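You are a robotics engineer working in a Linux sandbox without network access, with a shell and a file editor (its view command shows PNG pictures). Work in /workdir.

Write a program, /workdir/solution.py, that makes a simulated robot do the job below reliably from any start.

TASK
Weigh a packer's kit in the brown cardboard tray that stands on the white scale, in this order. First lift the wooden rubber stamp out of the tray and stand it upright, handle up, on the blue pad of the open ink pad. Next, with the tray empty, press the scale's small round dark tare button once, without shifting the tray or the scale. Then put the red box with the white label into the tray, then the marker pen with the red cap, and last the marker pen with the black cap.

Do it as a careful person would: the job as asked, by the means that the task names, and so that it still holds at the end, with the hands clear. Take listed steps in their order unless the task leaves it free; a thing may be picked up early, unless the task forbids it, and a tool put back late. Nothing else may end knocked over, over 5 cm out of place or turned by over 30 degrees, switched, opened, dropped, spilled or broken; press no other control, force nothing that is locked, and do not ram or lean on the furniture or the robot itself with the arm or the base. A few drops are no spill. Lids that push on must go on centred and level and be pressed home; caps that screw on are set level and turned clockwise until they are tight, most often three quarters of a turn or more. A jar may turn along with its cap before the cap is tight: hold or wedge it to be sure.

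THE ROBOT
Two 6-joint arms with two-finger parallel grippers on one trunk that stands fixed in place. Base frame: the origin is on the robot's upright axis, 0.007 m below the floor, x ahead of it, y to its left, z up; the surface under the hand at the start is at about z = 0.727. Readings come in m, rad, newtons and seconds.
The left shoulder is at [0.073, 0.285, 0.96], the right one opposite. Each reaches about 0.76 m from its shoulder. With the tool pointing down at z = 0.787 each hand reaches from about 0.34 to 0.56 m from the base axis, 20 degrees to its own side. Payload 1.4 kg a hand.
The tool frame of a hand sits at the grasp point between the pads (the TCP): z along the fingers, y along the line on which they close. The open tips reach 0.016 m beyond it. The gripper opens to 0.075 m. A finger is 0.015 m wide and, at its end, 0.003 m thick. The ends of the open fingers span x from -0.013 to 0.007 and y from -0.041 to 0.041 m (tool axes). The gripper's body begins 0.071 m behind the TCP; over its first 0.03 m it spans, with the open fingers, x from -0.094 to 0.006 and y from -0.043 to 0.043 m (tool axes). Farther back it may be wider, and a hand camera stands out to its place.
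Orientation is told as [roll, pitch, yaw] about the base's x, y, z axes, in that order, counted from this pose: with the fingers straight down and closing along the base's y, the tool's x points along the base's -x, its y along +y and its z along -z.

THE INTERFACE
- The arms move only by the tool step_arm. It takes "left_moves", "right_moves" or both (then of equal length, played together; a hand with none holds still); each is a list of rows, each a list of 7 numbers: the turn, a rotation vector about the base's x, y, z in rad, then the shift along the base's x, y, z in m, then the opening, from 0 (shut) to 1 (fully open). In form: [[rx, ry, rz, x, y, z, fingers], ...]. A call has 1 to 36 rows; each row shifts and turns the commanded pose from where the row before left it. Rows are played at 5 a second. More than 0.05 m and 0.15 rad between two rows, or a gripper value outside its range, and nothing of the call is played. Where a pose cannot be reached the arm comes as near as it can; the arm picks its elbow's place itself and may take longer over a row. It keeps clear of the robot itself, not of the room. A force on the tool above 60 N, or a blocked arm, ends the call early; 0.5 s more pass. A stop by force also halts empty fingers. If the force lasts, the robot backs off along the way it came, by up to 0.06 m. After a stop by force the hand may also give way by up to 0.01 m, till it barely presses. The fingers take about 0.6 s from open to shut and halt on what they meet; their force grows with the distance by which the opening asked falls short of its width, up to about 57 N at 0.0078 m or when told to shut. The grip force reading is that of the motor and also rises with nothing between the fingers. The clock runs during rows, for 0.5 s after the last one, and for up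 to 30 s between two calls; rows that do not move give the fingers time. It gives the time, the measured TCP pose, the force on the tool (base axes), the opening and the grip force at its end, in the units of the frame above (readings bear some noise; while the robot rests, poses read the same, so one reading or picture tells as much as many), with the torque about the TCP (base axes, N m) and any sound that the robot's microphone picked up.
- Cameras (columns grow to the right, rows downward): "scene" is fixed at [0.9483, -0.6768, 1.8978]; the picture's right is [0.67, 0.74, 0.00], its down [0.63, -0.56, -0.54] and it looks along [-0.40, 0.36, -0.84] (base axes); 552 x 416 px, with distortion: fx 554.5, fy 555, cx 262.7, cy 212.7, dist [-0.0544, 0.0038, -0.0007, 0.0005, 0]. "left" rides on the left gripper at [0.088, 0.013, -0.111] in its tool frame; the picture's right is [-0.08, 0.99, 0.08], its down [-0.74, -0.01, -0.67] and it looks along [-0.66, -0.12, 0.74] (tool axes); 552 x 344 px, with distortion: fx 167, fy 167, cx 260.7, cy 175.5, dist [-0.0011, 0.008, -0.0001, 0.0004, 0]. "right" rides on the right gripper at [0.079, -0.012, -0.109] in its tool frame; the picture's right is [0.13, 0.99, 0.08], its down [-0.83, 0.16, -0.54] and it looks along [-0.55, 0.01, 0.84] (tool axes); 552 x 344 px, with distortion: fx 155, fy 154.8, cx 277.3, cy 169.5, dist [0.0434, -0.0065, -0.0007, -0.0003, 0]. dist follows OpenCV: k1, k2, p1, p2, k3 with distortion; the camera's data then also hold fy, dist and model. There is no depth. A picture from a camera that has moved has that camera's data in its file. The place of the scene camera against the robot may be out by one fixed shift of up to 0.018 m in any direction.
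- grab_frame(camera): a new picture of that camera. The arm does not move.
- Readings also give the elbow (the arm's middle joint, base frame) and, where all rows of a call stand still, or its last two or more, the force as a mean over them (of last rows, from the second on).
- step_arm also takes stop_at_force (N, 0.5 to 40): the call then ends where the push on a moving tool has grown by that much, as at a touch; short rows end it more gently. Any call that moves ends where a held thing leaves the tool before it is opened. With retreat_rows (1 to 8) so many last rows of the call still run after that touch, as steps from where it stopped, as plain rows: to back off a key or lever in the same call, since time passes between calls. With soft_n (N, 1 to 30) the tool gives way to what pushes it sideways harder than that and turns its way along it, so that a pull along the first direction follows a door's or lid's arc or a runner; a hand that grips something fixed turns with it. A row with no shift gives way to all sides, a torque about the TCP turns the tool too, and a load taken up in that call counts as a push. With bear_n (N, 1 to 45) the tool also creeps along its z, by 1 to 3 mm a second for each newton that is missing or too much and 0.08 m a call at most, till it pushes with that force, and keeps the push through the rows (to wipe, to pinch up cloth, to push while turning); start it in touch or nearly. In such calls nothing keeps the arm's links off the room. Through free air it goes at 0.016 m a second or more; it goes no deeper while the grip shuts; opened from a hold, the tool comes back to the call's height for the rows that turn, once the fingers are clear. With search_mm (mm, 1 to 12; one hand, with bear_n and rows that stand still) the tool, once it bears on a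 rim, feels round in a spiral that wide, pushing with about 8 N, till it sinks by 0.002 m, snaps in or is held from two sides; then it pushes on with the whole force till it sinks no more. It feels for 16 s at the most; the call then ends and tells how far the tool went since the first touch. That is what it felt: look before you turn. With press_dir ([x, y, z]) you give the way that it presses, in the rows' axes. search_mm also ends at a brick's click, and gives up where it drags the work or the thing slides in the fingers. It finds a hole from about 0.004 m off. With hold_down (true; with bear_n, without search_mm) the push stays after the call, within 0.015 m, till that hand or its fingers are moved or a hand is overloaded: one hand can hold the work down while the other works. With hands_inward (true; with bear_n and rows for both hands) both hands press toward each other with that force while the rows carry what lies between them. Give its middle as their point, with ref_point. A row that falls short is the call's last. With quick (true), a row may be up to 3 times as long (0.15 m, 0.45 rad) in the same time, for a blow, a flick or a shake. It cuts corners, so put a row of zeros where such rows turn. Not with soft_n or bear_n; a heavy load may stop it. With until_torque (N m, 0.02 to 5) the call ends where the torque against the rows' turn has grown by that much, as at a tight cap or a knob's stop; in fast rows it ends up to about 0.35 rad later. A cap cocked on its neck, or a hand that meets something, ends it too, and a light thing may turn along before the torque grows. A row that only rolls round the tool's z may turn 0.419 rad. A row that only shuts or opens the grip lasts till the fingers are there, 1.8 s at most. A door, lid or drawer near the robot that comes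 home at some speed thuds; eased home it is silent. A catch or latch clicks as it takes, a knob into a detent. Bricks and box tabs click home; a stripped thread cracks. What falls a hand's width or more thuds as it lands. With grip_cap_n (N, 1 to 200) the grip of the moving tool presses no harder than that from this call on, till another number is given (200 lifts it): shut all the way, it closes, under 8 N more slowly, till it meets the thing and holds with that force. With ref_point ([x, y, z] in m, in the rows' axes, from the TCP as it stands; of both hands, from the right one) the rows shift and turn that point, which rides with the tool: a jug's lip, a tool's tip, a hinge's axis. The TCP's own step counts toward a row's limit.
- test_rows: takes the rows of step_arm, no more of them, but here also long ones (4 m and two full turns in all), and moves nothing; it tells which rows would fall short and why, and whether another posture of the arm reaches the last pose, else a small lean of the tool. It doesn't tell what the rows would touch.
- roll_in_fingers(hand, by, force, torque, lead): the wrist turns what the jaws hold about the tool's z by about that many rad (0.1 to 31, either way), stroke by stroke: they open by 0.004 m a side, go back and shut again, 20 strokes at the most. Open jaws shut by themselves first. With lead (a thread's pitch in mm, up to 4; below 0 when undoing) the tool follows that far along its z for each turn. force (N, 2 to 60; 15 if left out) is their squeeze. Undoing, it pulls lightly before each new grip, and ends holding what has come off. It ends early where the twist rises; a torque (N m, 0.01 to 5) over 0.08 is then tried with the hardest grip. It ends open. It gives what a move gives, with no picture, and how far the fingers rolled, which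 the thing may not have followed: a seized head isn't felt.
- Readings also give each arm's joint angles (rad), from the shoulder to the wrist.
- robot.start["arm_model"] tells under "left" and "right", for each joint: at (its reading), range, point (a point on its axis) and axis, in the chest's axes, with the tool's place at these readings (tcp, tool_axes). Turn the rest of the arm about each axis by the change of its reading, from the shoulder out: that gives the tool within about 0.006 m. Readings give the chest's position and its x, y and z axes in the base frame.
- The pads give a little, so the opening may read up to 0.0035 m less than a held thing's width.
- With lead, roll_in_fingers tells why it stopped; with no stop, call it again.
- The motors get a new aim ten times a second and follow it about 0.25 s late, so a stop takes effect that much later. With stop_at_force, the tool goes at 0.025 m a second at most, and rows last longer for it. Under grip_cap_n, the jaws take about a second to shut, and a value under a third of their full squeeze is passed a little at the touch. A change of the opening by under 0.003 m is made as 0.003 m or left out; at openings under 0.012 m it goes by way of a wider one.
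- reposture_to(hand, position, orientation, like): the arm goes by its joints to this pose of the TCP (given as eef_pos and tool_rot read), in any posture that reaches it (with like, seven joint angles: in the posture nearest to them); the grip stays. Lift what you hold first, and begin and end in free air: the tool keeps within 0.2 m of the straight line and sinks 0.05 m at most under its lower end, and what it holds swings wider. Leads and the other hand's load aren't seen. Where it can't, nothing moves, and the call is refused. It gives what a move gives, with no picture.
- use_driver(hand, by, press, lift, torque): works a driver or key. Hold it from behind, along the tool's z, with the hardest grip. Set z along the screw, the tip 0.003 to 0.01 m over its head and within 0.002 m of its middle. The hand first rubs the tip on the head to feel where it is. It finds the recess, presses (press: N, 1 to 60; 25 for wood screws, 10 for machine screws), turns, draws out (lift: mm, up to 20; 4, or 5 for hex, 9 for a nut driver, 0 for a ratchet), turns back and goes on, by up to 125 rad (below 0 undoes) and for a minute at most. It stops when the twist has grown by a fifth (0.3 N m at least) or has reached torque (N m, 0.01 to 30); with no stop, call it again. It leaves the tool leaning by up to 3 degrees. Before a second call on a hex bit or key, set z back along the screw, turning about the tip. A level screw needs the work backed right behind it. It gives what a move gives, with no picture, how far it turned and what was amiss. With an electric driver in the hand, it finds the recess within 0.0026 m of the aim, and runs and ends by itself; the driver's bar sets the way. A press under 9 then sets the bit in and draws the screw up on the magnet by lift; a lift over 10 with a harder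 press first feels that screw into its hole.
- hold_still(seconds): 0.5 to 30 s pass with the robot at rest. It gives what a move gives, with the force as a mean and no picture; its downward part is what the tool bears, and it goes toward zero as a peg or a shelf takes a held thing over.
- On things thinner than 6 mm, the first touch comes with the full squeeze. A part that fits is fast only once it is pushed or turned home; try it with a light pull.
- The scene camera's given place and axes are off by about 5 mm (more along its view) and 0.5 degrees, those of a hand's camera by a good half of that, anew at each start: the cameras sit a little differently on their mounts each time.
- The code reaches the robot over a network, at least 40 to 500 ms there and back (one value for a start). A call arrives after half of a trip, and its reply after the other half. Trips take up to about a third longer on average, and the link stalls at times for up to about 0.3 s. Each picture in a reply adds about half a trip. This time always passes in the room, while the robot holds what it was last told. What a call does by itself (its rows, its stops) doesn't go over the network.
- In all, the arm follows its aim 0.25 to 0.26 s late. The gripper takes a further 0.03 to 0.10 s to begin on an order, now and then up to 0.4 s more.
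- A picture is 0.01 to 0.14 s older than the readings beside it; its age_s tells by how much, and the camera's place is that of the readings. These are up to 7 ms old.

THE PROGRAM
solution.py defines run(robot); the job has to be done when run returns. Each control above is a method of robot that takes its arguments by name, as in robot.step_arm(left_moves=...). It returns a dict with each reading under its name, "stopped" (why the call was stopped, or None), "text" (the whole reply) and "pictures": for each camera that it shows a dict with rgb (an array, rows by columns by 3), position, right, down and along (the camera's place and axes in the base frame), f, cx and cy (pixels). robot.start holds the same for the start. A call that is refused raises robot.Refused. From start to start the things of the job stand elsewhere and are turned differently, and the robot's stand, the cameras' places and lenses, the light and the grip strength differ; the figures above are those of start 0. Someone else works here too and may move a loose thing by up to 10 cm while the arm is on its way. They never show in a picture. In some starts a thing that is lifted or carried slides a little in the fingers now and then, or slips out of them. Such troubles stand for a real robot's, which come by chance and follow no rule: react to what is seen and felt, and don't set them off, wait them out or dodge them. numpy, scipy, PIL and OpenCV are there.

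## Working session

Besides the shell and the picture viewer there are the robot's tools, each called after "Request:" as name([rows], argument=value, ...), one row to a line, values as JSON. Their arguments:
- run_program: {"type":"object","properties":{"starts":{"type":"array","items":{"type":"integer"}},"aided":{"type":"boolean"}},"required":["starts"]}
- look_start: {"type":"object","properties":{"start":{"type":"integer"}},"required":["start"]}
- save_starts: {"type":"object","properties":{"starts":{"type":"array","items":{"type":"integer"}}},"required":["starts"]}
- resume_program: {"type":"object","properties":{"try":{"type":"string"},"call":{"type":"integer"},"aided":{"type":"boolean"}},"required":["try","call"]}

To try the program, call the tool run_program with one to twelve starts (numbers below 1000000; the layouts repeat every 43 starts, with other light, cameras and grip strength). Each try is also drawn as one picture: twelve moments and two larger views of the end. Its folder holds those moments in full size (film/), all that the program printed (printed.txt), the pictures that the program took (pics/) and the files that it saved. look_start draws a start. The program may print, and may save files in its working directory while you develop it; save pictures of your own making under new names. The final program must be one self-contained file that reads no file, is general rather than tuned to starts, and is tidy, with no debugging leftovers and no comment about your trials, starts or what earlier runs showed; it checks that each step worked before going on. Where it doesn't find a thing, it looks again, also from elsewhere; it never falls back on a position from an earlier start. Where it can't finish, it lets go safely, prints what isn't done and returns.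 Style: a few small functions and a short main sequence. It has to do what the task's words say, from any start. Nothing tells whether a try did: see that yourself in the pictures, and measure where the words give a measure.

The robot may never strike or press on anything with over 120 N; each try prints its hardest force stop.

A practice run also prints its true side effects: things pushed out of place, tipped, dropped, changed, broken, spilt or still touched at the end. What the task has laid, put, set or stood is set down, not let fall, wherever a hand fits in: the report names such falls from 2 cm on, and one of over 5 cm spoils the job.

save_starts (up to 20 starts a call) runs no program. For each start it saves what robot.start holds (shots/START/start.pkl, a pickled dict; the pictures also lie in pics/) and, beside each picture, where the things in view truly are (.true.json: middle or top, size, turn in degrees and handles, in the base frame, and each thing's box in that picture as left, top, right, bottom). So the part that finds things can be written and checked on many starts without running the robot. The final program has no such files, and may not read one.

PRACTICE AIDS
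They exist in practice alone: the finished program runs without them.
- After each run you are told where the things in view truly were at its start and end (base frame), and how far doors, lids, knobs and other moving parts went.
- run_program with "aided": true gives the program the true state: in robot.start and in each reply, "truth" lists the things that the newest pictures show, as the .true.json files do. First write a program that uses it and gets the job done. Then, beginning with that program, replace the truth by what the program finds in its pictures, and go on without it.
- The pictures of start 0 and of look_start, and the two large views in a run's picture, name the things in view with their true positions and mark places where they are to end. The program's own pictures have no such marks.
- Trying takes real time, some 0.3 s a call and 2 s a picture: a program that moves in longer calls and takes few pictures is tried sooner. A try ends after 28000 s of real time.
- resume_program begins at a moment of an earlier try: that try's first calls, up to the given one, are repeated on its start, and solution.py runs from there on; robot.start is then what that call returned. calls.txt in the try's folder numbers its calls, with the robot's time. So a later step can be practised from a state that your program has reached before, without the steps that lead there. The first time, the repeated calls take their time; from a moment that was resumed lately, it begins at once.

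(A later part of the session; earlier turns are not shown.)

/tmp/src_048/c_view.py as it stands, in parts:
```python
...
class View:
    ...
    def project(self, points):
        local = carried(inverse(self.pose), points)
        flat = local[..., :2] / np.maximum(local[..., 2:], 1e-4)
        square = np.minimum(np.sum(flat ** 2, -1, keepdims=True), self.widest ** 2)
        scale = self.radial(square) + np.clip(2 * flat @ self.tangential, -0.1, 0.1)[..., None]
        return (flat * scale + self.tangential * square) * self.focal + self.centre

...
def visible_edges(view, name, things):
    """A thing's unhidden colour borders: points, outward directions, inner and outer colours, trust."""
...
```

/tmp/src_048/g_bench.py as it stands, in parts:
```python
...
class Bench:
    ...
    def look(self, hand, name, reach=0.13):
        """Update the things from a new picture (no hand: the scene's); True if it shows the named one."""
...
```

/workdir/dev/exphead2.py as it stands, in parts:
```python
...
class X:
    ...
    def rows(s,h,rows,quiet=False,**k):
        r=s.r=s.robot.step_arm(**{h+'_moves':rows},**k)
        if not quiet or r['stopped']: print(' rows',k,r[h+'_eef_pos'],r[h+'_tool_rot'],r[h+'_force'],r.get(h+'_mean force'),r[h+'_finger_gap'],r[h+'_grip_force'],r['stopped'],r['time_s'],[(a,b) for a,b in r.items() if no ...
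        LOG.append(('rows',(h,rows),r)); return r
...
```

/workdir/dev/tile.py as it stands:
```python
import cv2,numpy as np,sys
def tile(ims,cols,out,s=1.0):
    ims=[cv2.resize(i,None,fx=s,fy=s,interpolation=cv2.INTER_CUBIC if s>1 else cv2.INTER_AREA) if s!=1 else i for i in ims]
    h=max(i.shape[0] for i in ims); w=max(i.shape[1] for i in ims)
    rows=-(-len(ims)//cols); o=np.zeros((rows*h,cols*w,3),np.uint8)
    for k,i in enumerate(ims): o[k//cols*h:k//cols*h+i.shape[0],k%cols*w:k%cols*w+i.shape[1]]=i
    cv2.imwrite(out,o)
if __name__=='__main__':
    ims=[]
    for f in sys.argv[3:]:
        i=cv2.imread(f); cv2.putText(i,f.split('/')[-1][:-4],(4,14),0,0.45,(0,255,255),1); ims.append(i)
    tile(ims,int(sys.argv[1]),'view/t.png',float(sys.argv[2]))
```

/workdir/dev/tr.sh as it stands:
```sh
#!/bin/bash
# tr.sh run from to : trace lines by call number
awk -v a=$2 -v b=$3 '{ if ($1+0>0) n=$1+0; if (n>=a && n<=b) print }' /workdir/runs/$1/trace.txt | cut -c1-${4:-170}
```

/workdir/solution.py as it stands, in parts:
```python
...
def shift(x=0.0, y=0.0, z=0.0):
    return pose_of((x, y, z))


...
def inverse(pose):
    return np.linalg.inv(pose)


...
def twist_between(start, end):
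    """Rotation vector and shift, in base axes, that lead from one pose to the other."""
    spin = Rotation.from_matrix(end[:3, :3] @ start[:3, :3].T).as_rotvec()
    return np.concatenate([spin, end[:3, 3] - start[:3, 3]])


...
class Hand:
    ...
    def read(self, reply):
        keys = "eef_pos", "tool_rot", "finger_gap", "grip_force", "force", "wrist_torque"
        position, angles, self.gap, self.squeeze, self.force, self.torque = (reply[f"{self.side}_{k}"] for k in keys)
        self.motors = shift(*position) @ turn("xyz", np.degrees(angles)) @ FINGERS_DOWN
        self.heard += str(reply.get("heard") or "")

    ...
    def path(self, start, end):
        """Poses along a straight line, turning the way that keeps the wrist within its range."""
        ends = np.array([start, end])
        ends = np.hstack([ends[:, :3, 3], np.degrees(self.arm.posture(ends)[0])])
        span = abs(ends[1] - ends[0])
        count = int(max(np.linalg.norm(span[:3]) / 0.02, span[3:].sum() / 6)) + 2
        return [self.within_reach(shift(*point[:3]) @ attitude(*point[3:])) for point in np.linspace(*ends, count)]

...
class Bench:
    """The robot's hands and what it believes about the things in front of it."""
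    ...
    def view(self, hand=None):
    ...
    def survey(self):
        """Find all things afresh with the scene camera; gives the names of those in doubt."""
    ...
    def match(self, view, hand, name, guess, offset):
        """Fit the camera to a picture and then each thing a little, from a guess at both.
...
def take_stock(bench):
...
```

```bash
cd /workdir && export OMP_NUM_THREADS=1 OPENBLAS_NUM_THREADS=1; dev/tr.sh 051_start1016 0 200 190 | grep -v "  fingers" | head -70
```

```text
survey [] 0.719373907695409 {'tray': '(442 -166 737|91 0 0)', 'ink pad': '(444 174 733|112 -0 0)', 'box': '(387 -371 737|-173 -0 0)', 'red pen': '(607 -304 728|123 -0 0)', 'black pen': '(602
2 look left tray True 4/5 tra0.47 ink0.57 box0.28 sca0.27 sta0.21 (458 -206 737|93 0 0) err[-1.4 5.3 3.7 -13.4 54.6 38.1]
3 look right tray True 0/5 tra0.47 ink0.82 box0.96 red0.86 bla0.37 sca0.74 sta0.79 (443 -217 737|91 0 0) err[0.3 -1.8 -5.0 -10.4 6.4 2.0]
3 PLAN stamp ('right', '(-0 0 18|105 40 180)', array([17., 38.,  3.,  4.]))
6 look right stamp True 4/5 0/2 tra0.24 ink0.61 red0.55 bla0.49 sta0.69 (442 -165 780|93 0 0) err[2.9 -0.5 -4.2 -14.7 9.6 5.3]
9 look right stamp True 0/5 0/2 tra0.16 ink0.52 sta0.65 (446 -167 780|92 0 0) err[3.1 1.1 -2.6 -7.3 9.1 3.7]
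12   crept [0.3 -0.2 -0.3 1.0 -0.5 -0.6] F [-0.3, -1.3, 2.4]
17 look right ink pad True 0/1 ink0.80 sta0.74 (452 175 733|114 0 0) err[2.7 0.5 -3.0 -10.5 9.1 -1.9] (10 1 17|101 -9 -140)
19 look right ink pad True 0/1 ink0.81 sta0.78 (454 173 733|114 0 0) err[2.4 0.6 -3.0 -11.0 9.7 -1.8] (10 1 17|101 -9 -140)
22 look right ink pad True 3/5 0/2 ink0.75 sta0.76 (453 174 733|114 0 0) err[2.6 0.7 -2.9 -10.7 9.4 -1.8] (10 1 17|101 -9 -141)
24 look right ink pad True 0/1 ink0.81 sta0.76 (453 176 733|113 0 0) err[3.8 -1.0 -2.8 -10.6 8.7 -2.4] (10 1 17|101 -9 -140)
26   crept [-0.0 -0.2 -0.1 -0.2 0.4 1.0] F [-5.3, -6.2, 0.5]
35 look right stamp True 4/5 0/4 ink0.67 sta0.68 (452 177 772|113 -0 -0) err[2.1 0.6 -3.5 -11.0 11.5 -2.6]
39 look right scale True 0/1 tra0.58 red0.83 bla0.89 sca0.93 (441 -169 737|91 0 0) err[0.7 -2.1 -4.5 -15.9 1.0 1.4]
44 look right scale True 2/5 tra0.50 bla0.93 sca0.75 (442 -170 737|91 0 0) err[-0.2 -2.8 -5.0 -14.4 0.8 -1.4]
48   crept [0.1 -0.1 0.3 0.3 -0.2 0.3] F [0.8, 0.2, 1.3]
   ! 52 {'heard': 'click'}
53 PLAN box ('right', '(0 0 21|-90 0 180)', array([-18.,  -3.,  -1., -60.]))
58 look right box True 0/1 box0.98 red0.92 (388 -374 737|-173 -0 0) err[0.3 -2.1 -4.1 -4.5 0.3 1.8]
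61 look right box True 0/1 box0.99 red0.85 (388 -375 737|-173 -0 0) err[-0.2 -2.2 -4.2 -3.0 -1.4 0.6]
67   crept [-0.2 0.4 0.3 1.7 -0.4 -0.4] F [0.7, 0.5, 1.5]
76 look right tray True 2/5 tra0.56 red0.88 bla0.95 sca0.97 box0.90 (444 -205 737|92 0 0) err[-0.3 -1.5 -4.7 -3.3 0.8 1.7] (-1 0 19|-90 0 -179)
79 look right tray True 0/5 tra0.60 red0.86 bla0.95 sca0.95 box0.91 (445 -203 737|92 0 0) err[-0.1 -1.0 -4.8 -2.5 0.4 1.8] (-1 0 19|-90 0 -179)
82 look right tray True 1/5 tra0.55 red0.76 bla0.96 sca0.87 box0.95 (443 -203 737|92 0 0) err[-0.4 -1.1 -4.6 -3.4 3.5 2.8] (-4 0 20|-90 -0 -159)
89 look right tray True 1/5 tra0.52 bla0.95 sca0.53 box0.91 (445 -215 737|94 0 0) err[1.5 1.3 -3.4 -1.3 -2.0 5.1] (-9 -0 19|-88 3 -130)
Another go is needed: the box cannot be set down as it is held.
Setting down: the box cannot be set down as it is held.
Setting down: the box cannot be set down as it is held.
Setting down: the box cannot be set down as it is held.
107 look right box True 2/5 0/5 tra0.59 bla0.96 sca0.93 box0.62 (452 -202 785|-177 -2 26) err[0.1 0.8 -3.8 -2.5 0.4 2.2]
107 PLAN red pen ('right', '(-4 2 11|-2 10 168)', array([ -5.,  16.,   0., -50.]))
109 look right red pen True 0/1 red0.90 (607 -308 728|123 -0 0) err[0.5 0.6 -4.6 -1.6 5.2 4.3]
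112 look right red pen True 0/1 red0.87 (608 -307 728|123 -0 0) err[0.4 0.7 -4.4 -2.0 3.2 4.9]
116   crept [0.2 0.1 0.0 -0.4 0.4 -1.5] F [-1.3, -0.6, 2.5]
123 look right tray True 0/1 tra0.88 bla0.92 sca0.96 box0.88 red0.78 (444 -211 737|93 0 0) err[1.0 -0.5 -4.8 0.7 3.2 7.2] (7 0 11|0 10 -168)
126 look right tray True 0/1 tra0.86 bla0.92 sca0.95 box0.92 red0.81 (444 -210 737|93 0 0) err[1.0 -0.4 -5.1 0.4 2.8 7.2] (7 0 11|0 10 -169)
129 look right tray True 3/5 tra0.72 bla0.89 sca0.96 box0.94 red0.81 (444 -209 737|93 0 0) err[1.1 -0.5 -5.1 0.2 2.6 6.9] (7 0 11|0 10 -169)
131 look right tray True 2/5 tra0.68 bla0.90 sca0.95 box0.93 red0.85 (445 -209 737|93 0 0) err[1.2 -0.2 -5.4 0.4 3.0 7.0] (7 0 11|0 10 -169)
STALL 134 [-0.1 0.9 -0.0 -4.2 -1.1 -4.1] [-0.21, 0.03, 0.02] 7.5
134   crept [-0.1 0.9 -0.0 -4.2 -1.1 -4.1] F [-3.9, -2.0, 7.5]
139   crept [-0.0 0.5 -0.3 -1.7 -0.8 -0.8] F [1.1, -0.3, 4.8]
145 look right red pen True 2/5 0/1 tra0.91 bla0.89 sca0.96 box0.94 red0.83 (404 -210 781|90 27 -3) err[-0.6 -0.5 -4.0 2.4 1.0 8.1]
145 PLAN black pen ('right', '(0 2 10|180 0 -168)', array([24., 12.,  0., 88.]))
150 look right black pen True 0/1 tra0.50 bla0.86 sca0.59 box0.95 (604 -114 728|109 -0 0) err[0.1 0.7 -3.4 -10.0 -0.3 -4.6]
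150 PLAN black pen ('right', '(0 3 11|-0 0 162)', array([ 14.,  18.,   3., -81.]))
153 look right black pen True 0/1 tra0.79 bla0.85 sca0.96 box0.71 (603 -116 728|109 -0 0) err[0.2 1.0 -3.5 -2.5 -3.1 -0.8]
156 look right black pen True 0/1 tra0.83 bla0.87 sca0.95 box0.62 (605 -116 728|108 -0 0) err[2.4 0.9 -3.8 -2.2 -5.4 4.4]
160   crept [0.1 -0.5 0.0 1.1 -0.2 -1.4] F [2.0, 0.2, 2.8]
Another go is needed: the black pen cannot be set down as it is held.
171 look right tray True 4/5 tra0.80 sca0.94 box0.96 bla0.82 (439 -187 737|92 0 0) err[-1.1 1.3 -4.0 1.7 -4.4 8.6] (0 0 12|-0 1 -162)
174 look right tray True 0/1 tra0.82 sca0.94 box0.95 red0.65 bla0.85 (438 -184 737|91 0 0) err[-1.2 1.2 -4.3 0.1 -2.7 9.2] (0 0 12|-0 1 -163)
178 look right tray True 0/1 tra0.96 sca0.95 box0.95 red0.73 bla0.87 (445 -182 737|91 0 0) err[0.5 0.1 -4.9 -1.2 -1.5 5.1] (0 0 12|-0 1 -164)
180 look right tray True 0/1 tra0.94 sca0.95 box0.95 bla0.87 (444 -182 737|91 0 0) err[-0.4 0.9 -4.6 -1.8 -4.5 7.1] (0 1 12|-0 1 -164)
189   crept [-0.2 0.1 -0.0 -0.2 -0.3 -1.4] F [-1.0, -2.0, 8.1]
196 look right black pen True 0/1 tra0.82 sca0.95 box0.96 red0.69 bla0.86 (456 -358 728|150 -0 -0) err[-1.3 1.1 -4.7 0.0 -2.1 8.1]
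196 PLAN black pen ('right', '(0 0 9|-0 0 180)', array([-10.,   1.,   1., -15.]))
200 look right black pen True 3/5 1/2 tra0.84 sca0.34 box0.95 bla0.78 (455 -360 728|150 0 -0) err[-2.2 -0.8 -4.9 0.5 -2.6 8.1]
```

```bash
cd /workdir && export OMP_NUM_THREADS=1 OPENBLAS_NUM_THREADS=1; python dev/replay.py 051_start1016 2 3 39 76 > /dev/null; ls dev looks | head -80 | tr '\n' ' '; ls looks | wc -l; cat dev/lb.py
```

```text
dev: D.pkl boxg.py build.sh calib.py calib2.py calib3.py calib4.py calib5.py calib6.py calls.py crop.py disp.py disp2.py dump.py e1.py e2.py e3.py e4.py e5.py ed.py exphead.py exphead2.py fr.py fr2.py gb.py gf.py gx2_head.py gx_head.py gx_show.py hs.py ip.py ip2.py ip3.py lb.py le.py lib0.py lib1.py lm.py ls.py mkexp.sh mont.py p1.py pp.py pq.py pr.py r1.py r2.py r3.py r4.py rel.py rel2.py replay.py s1.py s2.py s3.py slips.py st.sh stage.py summ.py summ2.py tail.py tile.py tr.sh  looks: 029_start1.pkl 029_start11.pkl 029_start14.pkl 029_start17.pkl 029_start18.pkl 029_start20.pkl 029_start21.pkl 029_start22.pkl 029_start23.pkl 029_start4.pkl 029_start7.pkl 029_start9.pkl 030_start24.pkl 030_start25.pkl 31
"""lb.py sigma every: perturbed-look benchmark"""
import sys,pickle,glob,copy,time,numpy as np
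from multiprocessing import Pool
exec(''.join(open(f).read() for f in sorted(glob.glob('/workdir/src/*.py'))))
sig=float(sys.argv[1]); every=int(sys.argv[2]); pat=sys.argv[3] if len(sys.argv)>3 else '*'
def make(start,st):
    class R: pass
    r=R(); r.start=start; r.grab_frame=lambda **k:st['reply']
    b=Bench(r); b.things=dict(st['things']); b.table=st['table']; b.handled=set(st['handled'])
    h=next((h for h in b.hands if h.side==st['side']),None)
    if h: h.__dict__.update(copy.deepcopy(st['hand']))
    return b,h
def one(a):
    f,start,st=a
    if not st['side']: return
    rng=np.random.default_rng(st['n']); b,h=make(start,st); n=st['name']
    h.error=h.error+sig*rng.normal(size=6)*[.03,.03,.03,.008,.008,.006]
    t=time.process_time(); ok=b.look(h,n,*st['args']); t=time.process_time()-t
    ref=inverse(twisted(h.motors,st['after']))@st['things_after'][n]; got=inverse(h.pose)@b.things[n]
    d=np.linalg.norm((inverse(ref)-inverse(got))[:3,3])*1000
    if (ok!=st['ok'] or (ok and d>4)) and np.linalg.norm(ref[:3,3])<.2: print(f[-14:-4],st['n'],n,'was',st['ok'],'now',ok,'%.1f'%d,flush=True)
    return (ok,d,t) if np.linalg.norm(ref[:3,3])<.2 else None
if __name__=='__main__':
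    jobs=[(f,s,st) for f in sorted(glob.glob('/workdir/looks/'+pat+'.pkl')) for s,o in [pickle.load(open(f,'rb'))] for st in o][::every]
    R=np.array([r for r in Pool(2).map(one,jobs,1) if r])
    print(len(R),'unseen',(R[:,0]==0).sum(),'off>4',((R[:,0]==1)&(R[:,1]>4)).sum(),'median',np.median(R[:,1]),'time',R[:,2].mean())
```

View /workdir/view/t.png

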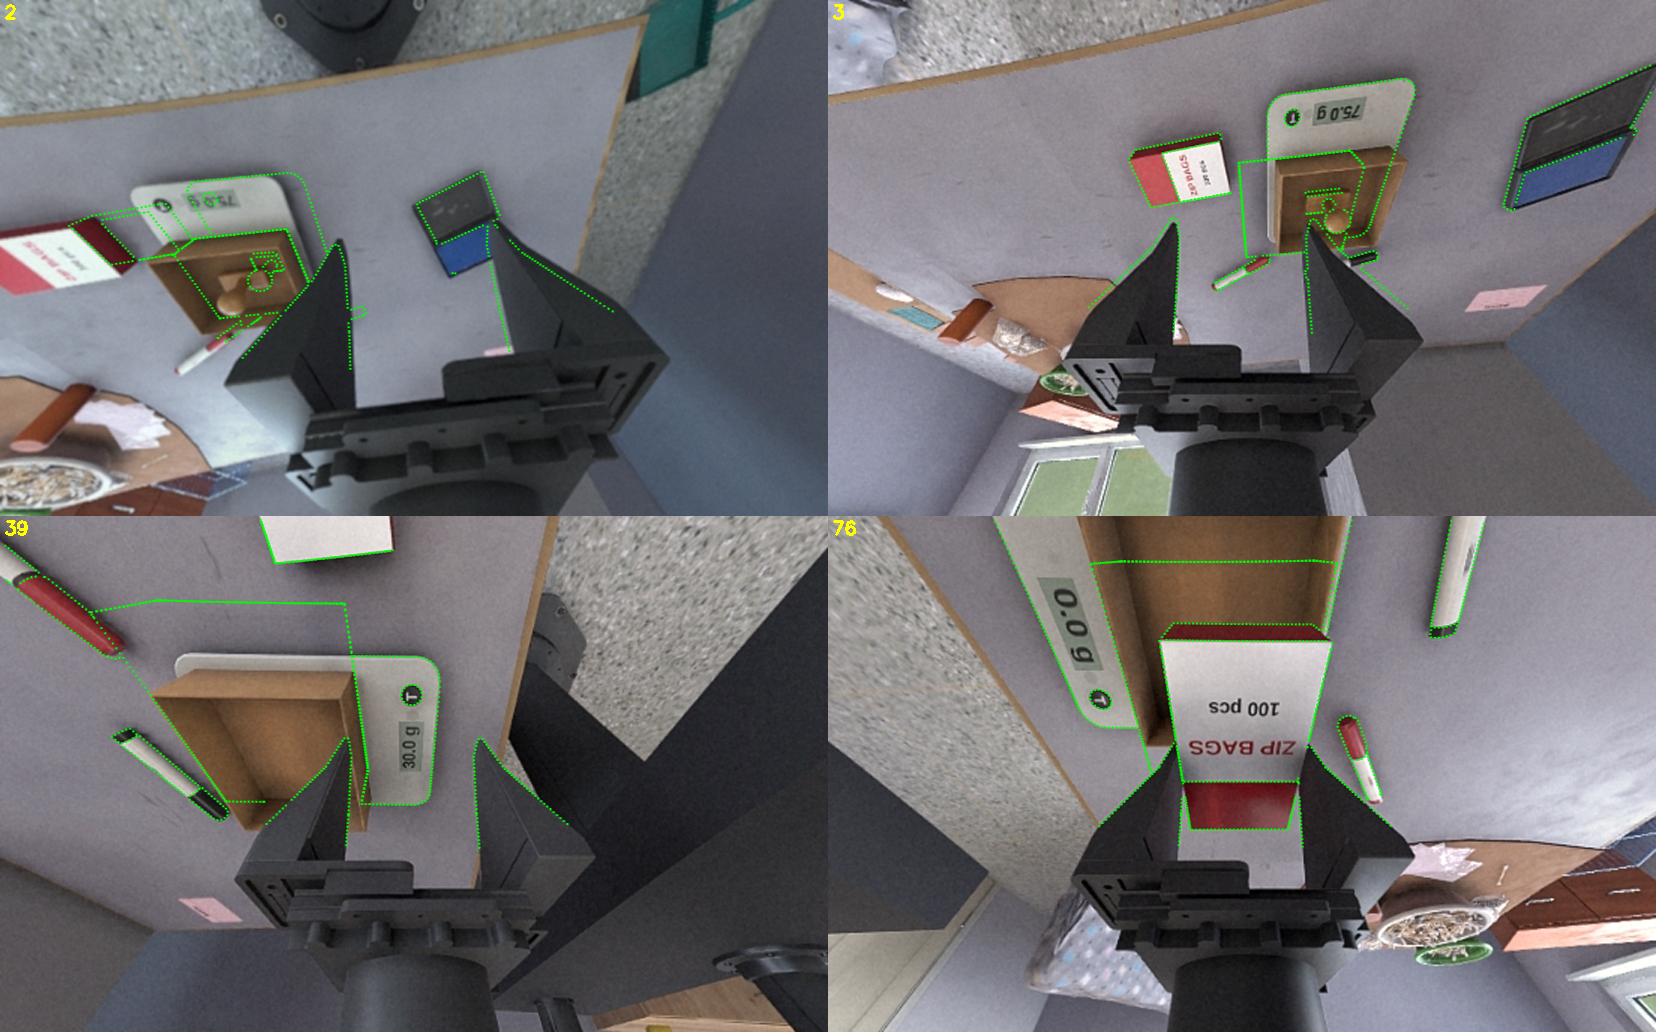

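Request:
save_starts(starts=[2000,2001,2002,2003,2004,2005,2006,2007,2008,2009,2010,2011,2012,2013,2014,2015,2016,2017,2018,1016])

```text
shots/2000: start.pkl, pics/000_scene.true.json, pics/000_right.true.json, pics/000_left.true.json
shots/2001: start.pkl, pics/000_scene.true.json, pics/000_right.true.json, pics/000_left.true.json
shots/2002: start.pkl, pics/000_scene.true.json, pics/000_right.true.json, pics/000_left.true.json
shots/2003: start.pkl, pics/000_scene.true.json, pics/000_right.true.json, pics/000_left.true.json
shots/2004: start.pkl, pics/000_scene.true.json, pics/000_right.true.json, pics/000_left.true.json
shots/2005: start.pkl, pics/000_scene.true.json, pics/000_right.true.json, pics/000_left.true.json
shots/2006: start.pkl, pics/000_scene.true.json, pics/000_right.true.json, pics/000_left.true.json
shots/2007: start.pkl, pics/000_scene.true.json, pics/000_right.true.json, pics/000_left.true.json
shots/2008: start.pkl, pics/000_scene.true.json, pics/000_right.true.json, pics/000_left.true.json
shots/2009: start.pkl, pics/000_scene.true.json, pics/000_right.true.json, pics/000_left.true.json
shots/2010: start.pkl, pics/000_scene.true.json, pics/000_right.true.json, pics/000_left.true.json
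shots/2011: start.pkl, pics/000_scene.true.json, pics/000_right.true.json, pics/000_left.true.json
shots/2012: start.pkl, pics/000_scene.true.json, pics/000_right.true.json, pics/000_left.true.json
shots/2013: start.pkl, pics/000_scene.true.json, pics/000_right.true.json, pics/000_left.true.json
shots/2014: start.pkl, pics/000_scene.true.json, pics/000_right.true.json, pics/000_left.true.json
shots/2015: start.pkl, pics/000_scene.true.json, pics/000_right.true.json, pics/000_left.true.json
shots/2016: start.pkl, pics/000_scene.true.json, pics/000_right.true.json, pics/000_left.true.json
shots/2017: start.pkl, pics/000_scene.true.json, pics/000_right.true.json, pics/000_left.true.json
shots/2018: start.pkl, pics/000_scene.true.json, pics/000_right.true.json, pics/000_left.true.json
shots/1016: start.pkl, pics/000_scene.true.json, pics/000_right.true.json, pics/000_left.true.json
```

```bash
cd /workdir && cp /tmp/final_1.py solution.py; cat > dev/fl.py <<'E'
"""fl.py srcdir [starts]: survey and first looks on saved starts, against the truth"""
import sys,pickle,glob,time,os,json,numpy as np,warnings; warnings.simplefilter('ignore')
from multiprocessing import Pool
exec(''.join(open(f).read() for f in sorted(glob.glob(sys.argv[1]+'/*.py'))))
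def park(*a): pass
def find(b,n): b.doubt.append(n)
M=[]; _m=Bench.match; _l=Bench.look
def m(*a): r=_m(*a); M.append(r); return r
def l(b,h,*a,**k):
    M.clear(); r=_l(b,h,*a,**k); best=max(M,key=lambda r:r[0]); b.rec.append((r,len(M),best[0],best[1],h.error*([57.3]*3+[1000]*3))); return r
Bench.match=m; Bench.look=l
def one(s):
    class R: pass
    r=R(); r.start=pickle.load(open('/workdir/shots/%s/start.pkl'%s,'rb')); r.grab_frame=lambda **k:r.start
    b=Bench(r); b.doubt=[]; b.rec=[]; t=time.process_time(); take_stock(b); T=b.things
    return s,b.doubt,np.linalg.norm((T['tray']-T['scale'])[:2,3])*1000,np.linalg.norm((T['stamp']-T['scale'])[:2,3])*1000,b.rec,time.process_time()-t
if __name__=='__main__':
    S=sys.argv[2:] or sorted(os.listdir('/workdir/shots'),key=int)
    R=Pool(2).map(one,S,1); pickle.dump(R,open('/tmp/fl_%s.pkl'%os.path.basename(sys.argv[1]),'wb'))
    for s,d,o,o2,rec,t in R:
        if len(S)<9 or o>5 or o2>7 or any(not r[0] or r[3]['tray']<.6 or abs(r[4][3:]).max()>32 for r in rec):
            print(s,d,'off %.0f %.0f'%(o,o2),*['| %d n%d m%.1f t%.2f s%.2f %s'%(r[0],r[1],r[2],r[3]['tray'],r[3]['scale'],' '.join('%.0f'%v for v in r[4])) for r in rec])
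    E=np.array([r[4] for x in R for r in x[4] if r[3]['tray']>.6]); print(len(R),'time',np.mean([x[5] for x in R]).round(1),'rms',E.std(0).round(1),'max',abs(E).max(0).round(0))
E
export OMP_NUM_THREADS=1 OPENBLAS_NUM_THREADS=1; ls shots | wc -l; time python dev/fl.py /tmp/src_048
```

```text
80
27 [] off 1 1 | 1 n5 m1.8 t0.47 s0.30 -2 3 2 -14 50 36 | 1 n4 m4.8 t0.73 s0.95 0 -2 -5 -8 1 7
44 [] off 0 1 | 1 n1 m6.4 t0.89 s0.93 2 0 0 -6 -21 15 | 1 n1 m6.1 t0.93 s0.91 -2 2 4 -2 -33 10
1016 [] off 42 0 | 1 n5 m1.0 t0.47 s0.27 -1 5 4 -14 52 41 | 1 n5 m4.7 t0.50 s0.74 0 -2 -5 -11 7 2
2005 [] off 2 1 | 1 n5 m1.5 t0.55 s0.28 -4 2 2 -21 56 17 | 1 n5 m5.6 t0.77 s0.95 0 -2 -6 -20 -11 7
2013 [] off 12 1 | 1 n1 m5.5 t0.95 s0.93 -0 -1 3 -12 3 5 | 1 n5 m5.9 t0.77 s0.91 -0 -1 -2 -9 1 5
80 time 2.4 rms [1.4 1.7 2.5 6.4 9.3 6.8] max [ 5.  4.  6. 22. 33. 26.]
real	1m55.358s
user	3m14.613s
sys	0m1.862s
```

```bash
cd /workdir; cmp solution.py /tmp/final_1.py && diff -r src /tmp/src_048 && echo intact; cat dev/ed.py; export OMP_NUM_THREADS=1 OPENBLAS_NUM_THREADS=1; cat > dev/fl2.py <<'E'
import sys; A=sys.argv[1:]; sys.argv=['',A[0]]
exec(open('/workdir/dev/fl.py').read().split('def one')[0])
for s in A[1:]:
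    class R: pass
    r=R(); r.start=pickle.load(open('/workdir/shots/%s/start.pkl'%s,'rb')); r.grab_frame=lambda **k:r.start
    b=Bench(r); print(s,b.survey(),'tray in scale',(inverse(b.things['scale'])@b.things['tray'])[:2,3].round(3))
    for h in b.hands:
        v=b.view(h)[0]; rows=[]
        for x in (-.054,-.036,-.018,0,.018,.036,.054):
            rows.append([b.match(v,h,'tray',{},shift(x,y)) for y in (-.054,-.036,-.018,0,.018,.036,.054)])
        best=max(sum(rows,[]),key=lambda r:r[0])
        print(h.side,' / '.join(''.join('#' if r[0]>best[0]-.8 else '.' for r in row) for row in rows),'%.1f'%best[0],(twist_between(h.motors,inverse(best[3])@h.pose)*([57.3]*3+[1000]*3)).round(0),(inverse(best[2]['scale'])@best[2]['tray'])[:2,3].round(3))
E
python dev/fl2.py src 27 1016 2005 2013 44 0
```

```text
intact
def sub(p,a,b):
    p='/workdir/'+p; s=open(p).read(); assert a in s,(p,a); open(p,'w').write(s.replace(a,b))
def between(p,a,b,new):
    p='/workdir/'+p; s=open(p).read(); i=s.index(a); j=s.index(b,i) if b else len(s); open(p,'w').write(s[:i]+new+s[j:])
27 [] tray in scale [-0. -0.]
left #...... / ##..... / ##..... / #...... / #...... / ....... / ....... 6.0 [ 6.  3.  4. -2. 29.  6.] [0.001 0.   ]
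right .#####. / .###### / ####### / .###### / .###### / .###### / ..####. 5.3 [  0.  -2.  -5. -12.   0.   9.] [0.001 0.   ]
1016 [] tray in scale [-0. -0.]
left ....... / #...... / #...... / ....... / ....... / ....... / ....... 5.4 [ 6.  4.  5. -7. 28.  4.] [-0. -0.]
right ....... / #####.. / ######. / .#####. / .#####. / .#####. / .#####. 6.2 [  1.  -2.  -5. -16.   7.   4.] [0. 0.]
2005 [] tray in scale [ 0.001 -0.   ]
left ....... / ##..... / ##..... / ##..... / #...... / #...... / #...... 5.3 [ 6.  4.  4. -8. 11.  4.] [ 0.001 -0.   ]
right ..##### / .###### / .###### / .###### / ..##### / ..##### / ..##### 6.1 [  1.  -2.  -6. -22. -12.   5.] [ 0.002 -0.   ]
2013 [] tray in scale [-0.    -0.001]
left ####### / ######. / ######. / ######. / ######. / #####.. / .###... 5.5 [ -0.  -2.   3. -14.   4.  10.] [0.001 0.001]
right ####### / ####### / ####### / ####### / ####### / ####### / ####### 6.2 [ -0.  -1.  -2. -13.  -0.   6.] [0.003 0.   ]
44 [] tray in scale [ 0.001 -0.   ]
left ....... / ..##### / .###### / ####### / ####### / ####### / ######. 6.4 [  2.   0.   0. -10. -18.  14.] [ 0.    -0.001]
right ....... / ....... / ...###. / ...#### / ...#### / ...#### / ...#### 6.0 [ -2.   2.   4.  -4. -36.  11.] [ 0. -0.]
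0 [] tray in scale [ 0. -0.]
left ....... / ####### / ####### / ####### / ####### / ####### / ####### 6.4 [ 2. -0. -2. -1.  1.  8.] [ 0.001 -0.   ]
right ####### / .###### / .###### / .###### / ####### / ####### / ####### 5.5 [ 1.  0. -4. -4. -8.  7.] [ 0.002 -0.   ]
```

```bash
cd /workdir && export OMP_NUM_THREADS=1 OPENBLAS_NUM_THREADS=1; cat > dev/fl3.py <<'E'
import sys; A=sys.argv[1:]; sys.argv=['',A[0]]; sys.path.insert(0,'/workdir/dev')
exec(open('/workdir/dev/fl.py').read().split('def one')[0])
from tile import tile
import copy; ims=[]; V=[]
def m2(b,view,*a): r=m(b,view,*a); V.append((r,copy.copy(view))); return r
Bench.match=m2
for s in A[1:]:
    class R: pass
    r=R(); r.start=pickle.load(open('/workdir/shots/%s/start.pkl'%s,'rb')); r.grab_frame=lambda **k:r.start
    b=Bench(r); b.rec=[]; b.survey()
    for h in b.hands:
        V.clear(); b.look(h,'tray'); best,view=max(V,key=lambda v:v[0][0])
        print([(round(v[0][0],2),round(v[0][1]['tray'],2),(1000*(inverse(v[0][2]['scale'])@v[0][2]['tray'])[:2,3]).round().tolist()) for v in V])
        k=3; im=cv2.resize(r.start['pictures'][h.side]['rgb'][...,::-1],None,fx=k,fy=k,interpolation=cv2.INTER_CUBIC)
        for n in best[2]:
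            for u in view.project(visible_edges(view,n,best[2])[0]): cv2.circle(im,tuple(np.round(((u+.5)*k-.5)*8).astype(int)),7,(0,255,0),-1,cv2.LINE_AA,3)
        ims.append(cv2.getRectSubPix(im,(480,420),tuple(view.project(best[2]['tray'][:3,3])*k)))
tile(ims,2,'/workdir/view/t.png')
E
python dev/fl3.py src 2013 | sed 's/np.float64//g'
```

```text
[((5.52), (0.95), [1.0, 1.0])]
[((5.88), (0.77), [12.0, 0.0]), ((5.87), (0.77), [12.0, 0.0]), ((5.88), (0.77), [12.0, 0.0]), ((5.87), (0.77), [12.0, 0.0]), ((5.87), (0.77), [12.0, 0.0])]
```

View /workdir/view/t.png

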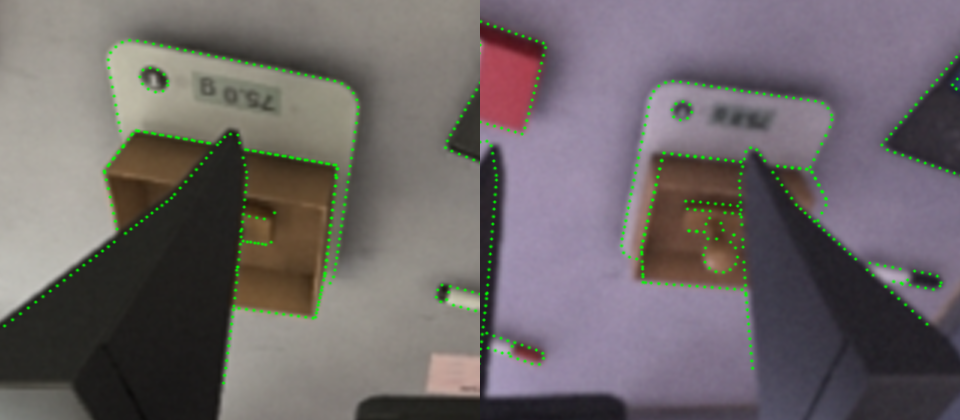

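```bash
cd /workdir && dev/tr.sh 051_start1017 55 250 150 | grep -vE "  fingers|look None" | sed -E 's/err\[[^]]*\]//' | cut -c1-135
```

```text
61 PLAN box ('right', '(-0 -4 21|-90 -10 180)', array([  6.,  -7.,   9., -52.]))
65 look right box True 0/1 tra0.94 box0.96 sca0.97 (400 -206 741|-136 -0 -0) 
69 look right box True 0/1 tra0.94 box0.98 sca0.96 (400 -206 741|-136 -0 -0) 
75   crept [-0.1 0.4 -0.0 -0.8 -0.7 -1.0] F [1.7, 0.3, 2.2]
84 look right tray True 0/1 tra0.95 sca0.98 box0.94 (530 -14 742|-81 0 -0)  (-7 0 22|-90 1 -170)
86 look right tray True 0/1 tra0.93 sca0.97 box0.92 (530 -14 742|-81 0 -0)  (-7 0 22|-90 1 -170)
89 look right tray True 0/1 tra0.92 sca0.98 box0.77 (530 -15 742|-81 0 -0)  (-7 -0 21|-90 0 -170)
91 look right tray True 0/1 tra0.93 sca0.98 box0.64 (530 -15 742|-81 0 -0)  (-7 0 21|-90 1 -170)
93   crept [0.0 0.2 -0.0 -0.5 0.2 -0.8] F [-1.2, -1.2, 0.1]
99 look right box True 4/5 1/5 tra0.90 sca0.98 box0.74 (516 -17 765|-172 -1 0) 
99 PLAN red pen ('right', '(26 2 10|-11 43 164)', array([ 10.,  40., -21., -42.]))
101 look right red pen True 4/5 0/2 red0.59 (730 -228 732|146 -0 0) 
104 look right red pen True 1/5 0/2 red0.62 (730 -227 732|146 -0 0) 
108   crept [-0.1 0.1 -0.1 -1.3 -0.3 0.7] F [5.0, 0.8, -1.5]
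   ! 112 {'stopped': 'stopped in row 5 (right hand): the held thing left the tool; the commanded pose is now the measured one'}
Another go is needed: stopped in row 5 (right hand): the held thing left the tool; the commanded pose is now the measured one.
123 look right red pen True 2/5 0/2 red0.74 (731 -228 733|149 -0 -0) 
123 PLAN red pen ('right', '(46 2 10|-11 43 164)', array([ 10.,  38., -17., -41.]))
127 look right red pen True 0/5 0/2 red0.67 (726 -223 733|149 0 -0) 
131 look right red pen True 4/5 0/2 red0.69 (724 -222 733|149 -0 -0) 
134   crept [-0.0 -0.1 -0.0 -0.9 0.6 -1.4] F [-9.4, -2.2, 2.2]
   ! 140 {'stopped': 'stopped in row 6 (right hand): the held thing left the tool; the commanded pose is now the measured one'}
Another go is needed: stopped in row 6 (right hand): the held thing left the tool; the commanded pose is now the measured one.
150 look right red pen True 4/5 0/1 red0.80 (690 -230 733|156 0 0) 
150 PLAN red pen ('right', '(23 -0 10|-0 35 180)', array([ 10.,  30., -18., -29.]))
154 look right red pen True 1/5 1/2 red0.76 (691 -233 733|155 0 0) 
159 look right red pen True 1/5 1/2 red0.67 (694 -233 733|155 0 0) 
168   crept [0.1 0.1 -0.1 0.7 -0.6 -0.9] F [-12.5, -2.3, 7.6]
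   ! 172 {'right hand out of reach, approached as far as the arm can': "row 32 (row 32: the arm can't take that pose from this posture;
174 look right tray True 0/1 tra0.81 bla0.91 sca0.98 sta0.53 box0.76 red0.70 (530 -15 741|-81 0 -0)  (-7 1 21|-0 40 18
178 look right tray True 0/1 tra0.88 bla0.86 sca0.93 sta0.64 box0.81 red0.68 (529 -15 742|-81 0 -0)  (-7 1 20|-0 40 18
180 look right tray True 0/1 tra0.89 bla0.89 sca0.96 sta0.41 box0.84 red0.64 (529 -15 742|-81 0 -0)  (-7 1 20|0 40 180
184 look right tray True 0/1 tra0.86 bla0.88 sca0.92 box0.88 red0.63 (528 -15 741|-81 0 -0)  (-3 1 16|-3 42 179)
186   crept [-0.2 -0.2 0.4 0.7 0.2 0.0] F [2.8, -0.7, 0.6]
192 look right red pen True 0/1 tra0.81 ink0.18 bla0.90 sca0.97 sta0.75 box0.82 red0.91 (573 -6 754|-83 1 -0) 
192 PLAN black pen ('left', '(46 -1 9|6 44 -172)', array([-11.,  40.,  19.,  33.]))
197 look left black pen True 0/1 bla0.82 (732 224 732|-156 0 -0) 
200 look left black pen True 0/5 0/2 bla0.64 (732 225 732|-155 0 -0) 
204   crept [-0.2 0.3 -0.2 -0.1 0.4 0.0] F [-12.4, 3.0, 2.1]
211 look left tray True 0/1 tra0.95 sca0.93 box0.84 red0.87 bla0.68 (529 -15 742|-81 0 -0)  (-27 -1 39|-1 45 174)
215 look left tray True 0/1 tra0.98 sca0.88 box0.88 red0.63 bla0.63 (529 -16 742|-81 0 -0)  (-31 -1 45|-1 44 175)
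218 look left tray True 0/1 tra0.97 sca0.92 box0.90 red0.29 bla0.58 (529 -16 742|-81 0 -0)  (-31 -2 46|-2 44 175)
226 look left tray True 0/1 tra0.96 sca0.90 box0.74 bla0.56 (528 -15 742|-80 0 -0)  (-33 -1 48|-1 44 175)
STALL 228 [0.8 0.6 0.3 -2.6 3.2 -13.7] [0.24, 0.08, 0.04] 8.0
228   crept [0.8 0.6 0.3 -2.6 3.2 -13.7] F [-4.2, -0.6, 8.0]
241   crept [0.0 0.1 0.1 0.2 -0.0 0.8] F [1.9, -1.3, -1.3]
247 look left black pen True 6/15 0/2 tra0.97 sca0.96 box0.88 red0.78 bla0.65 (558 -7 753|99 1 0) 
```

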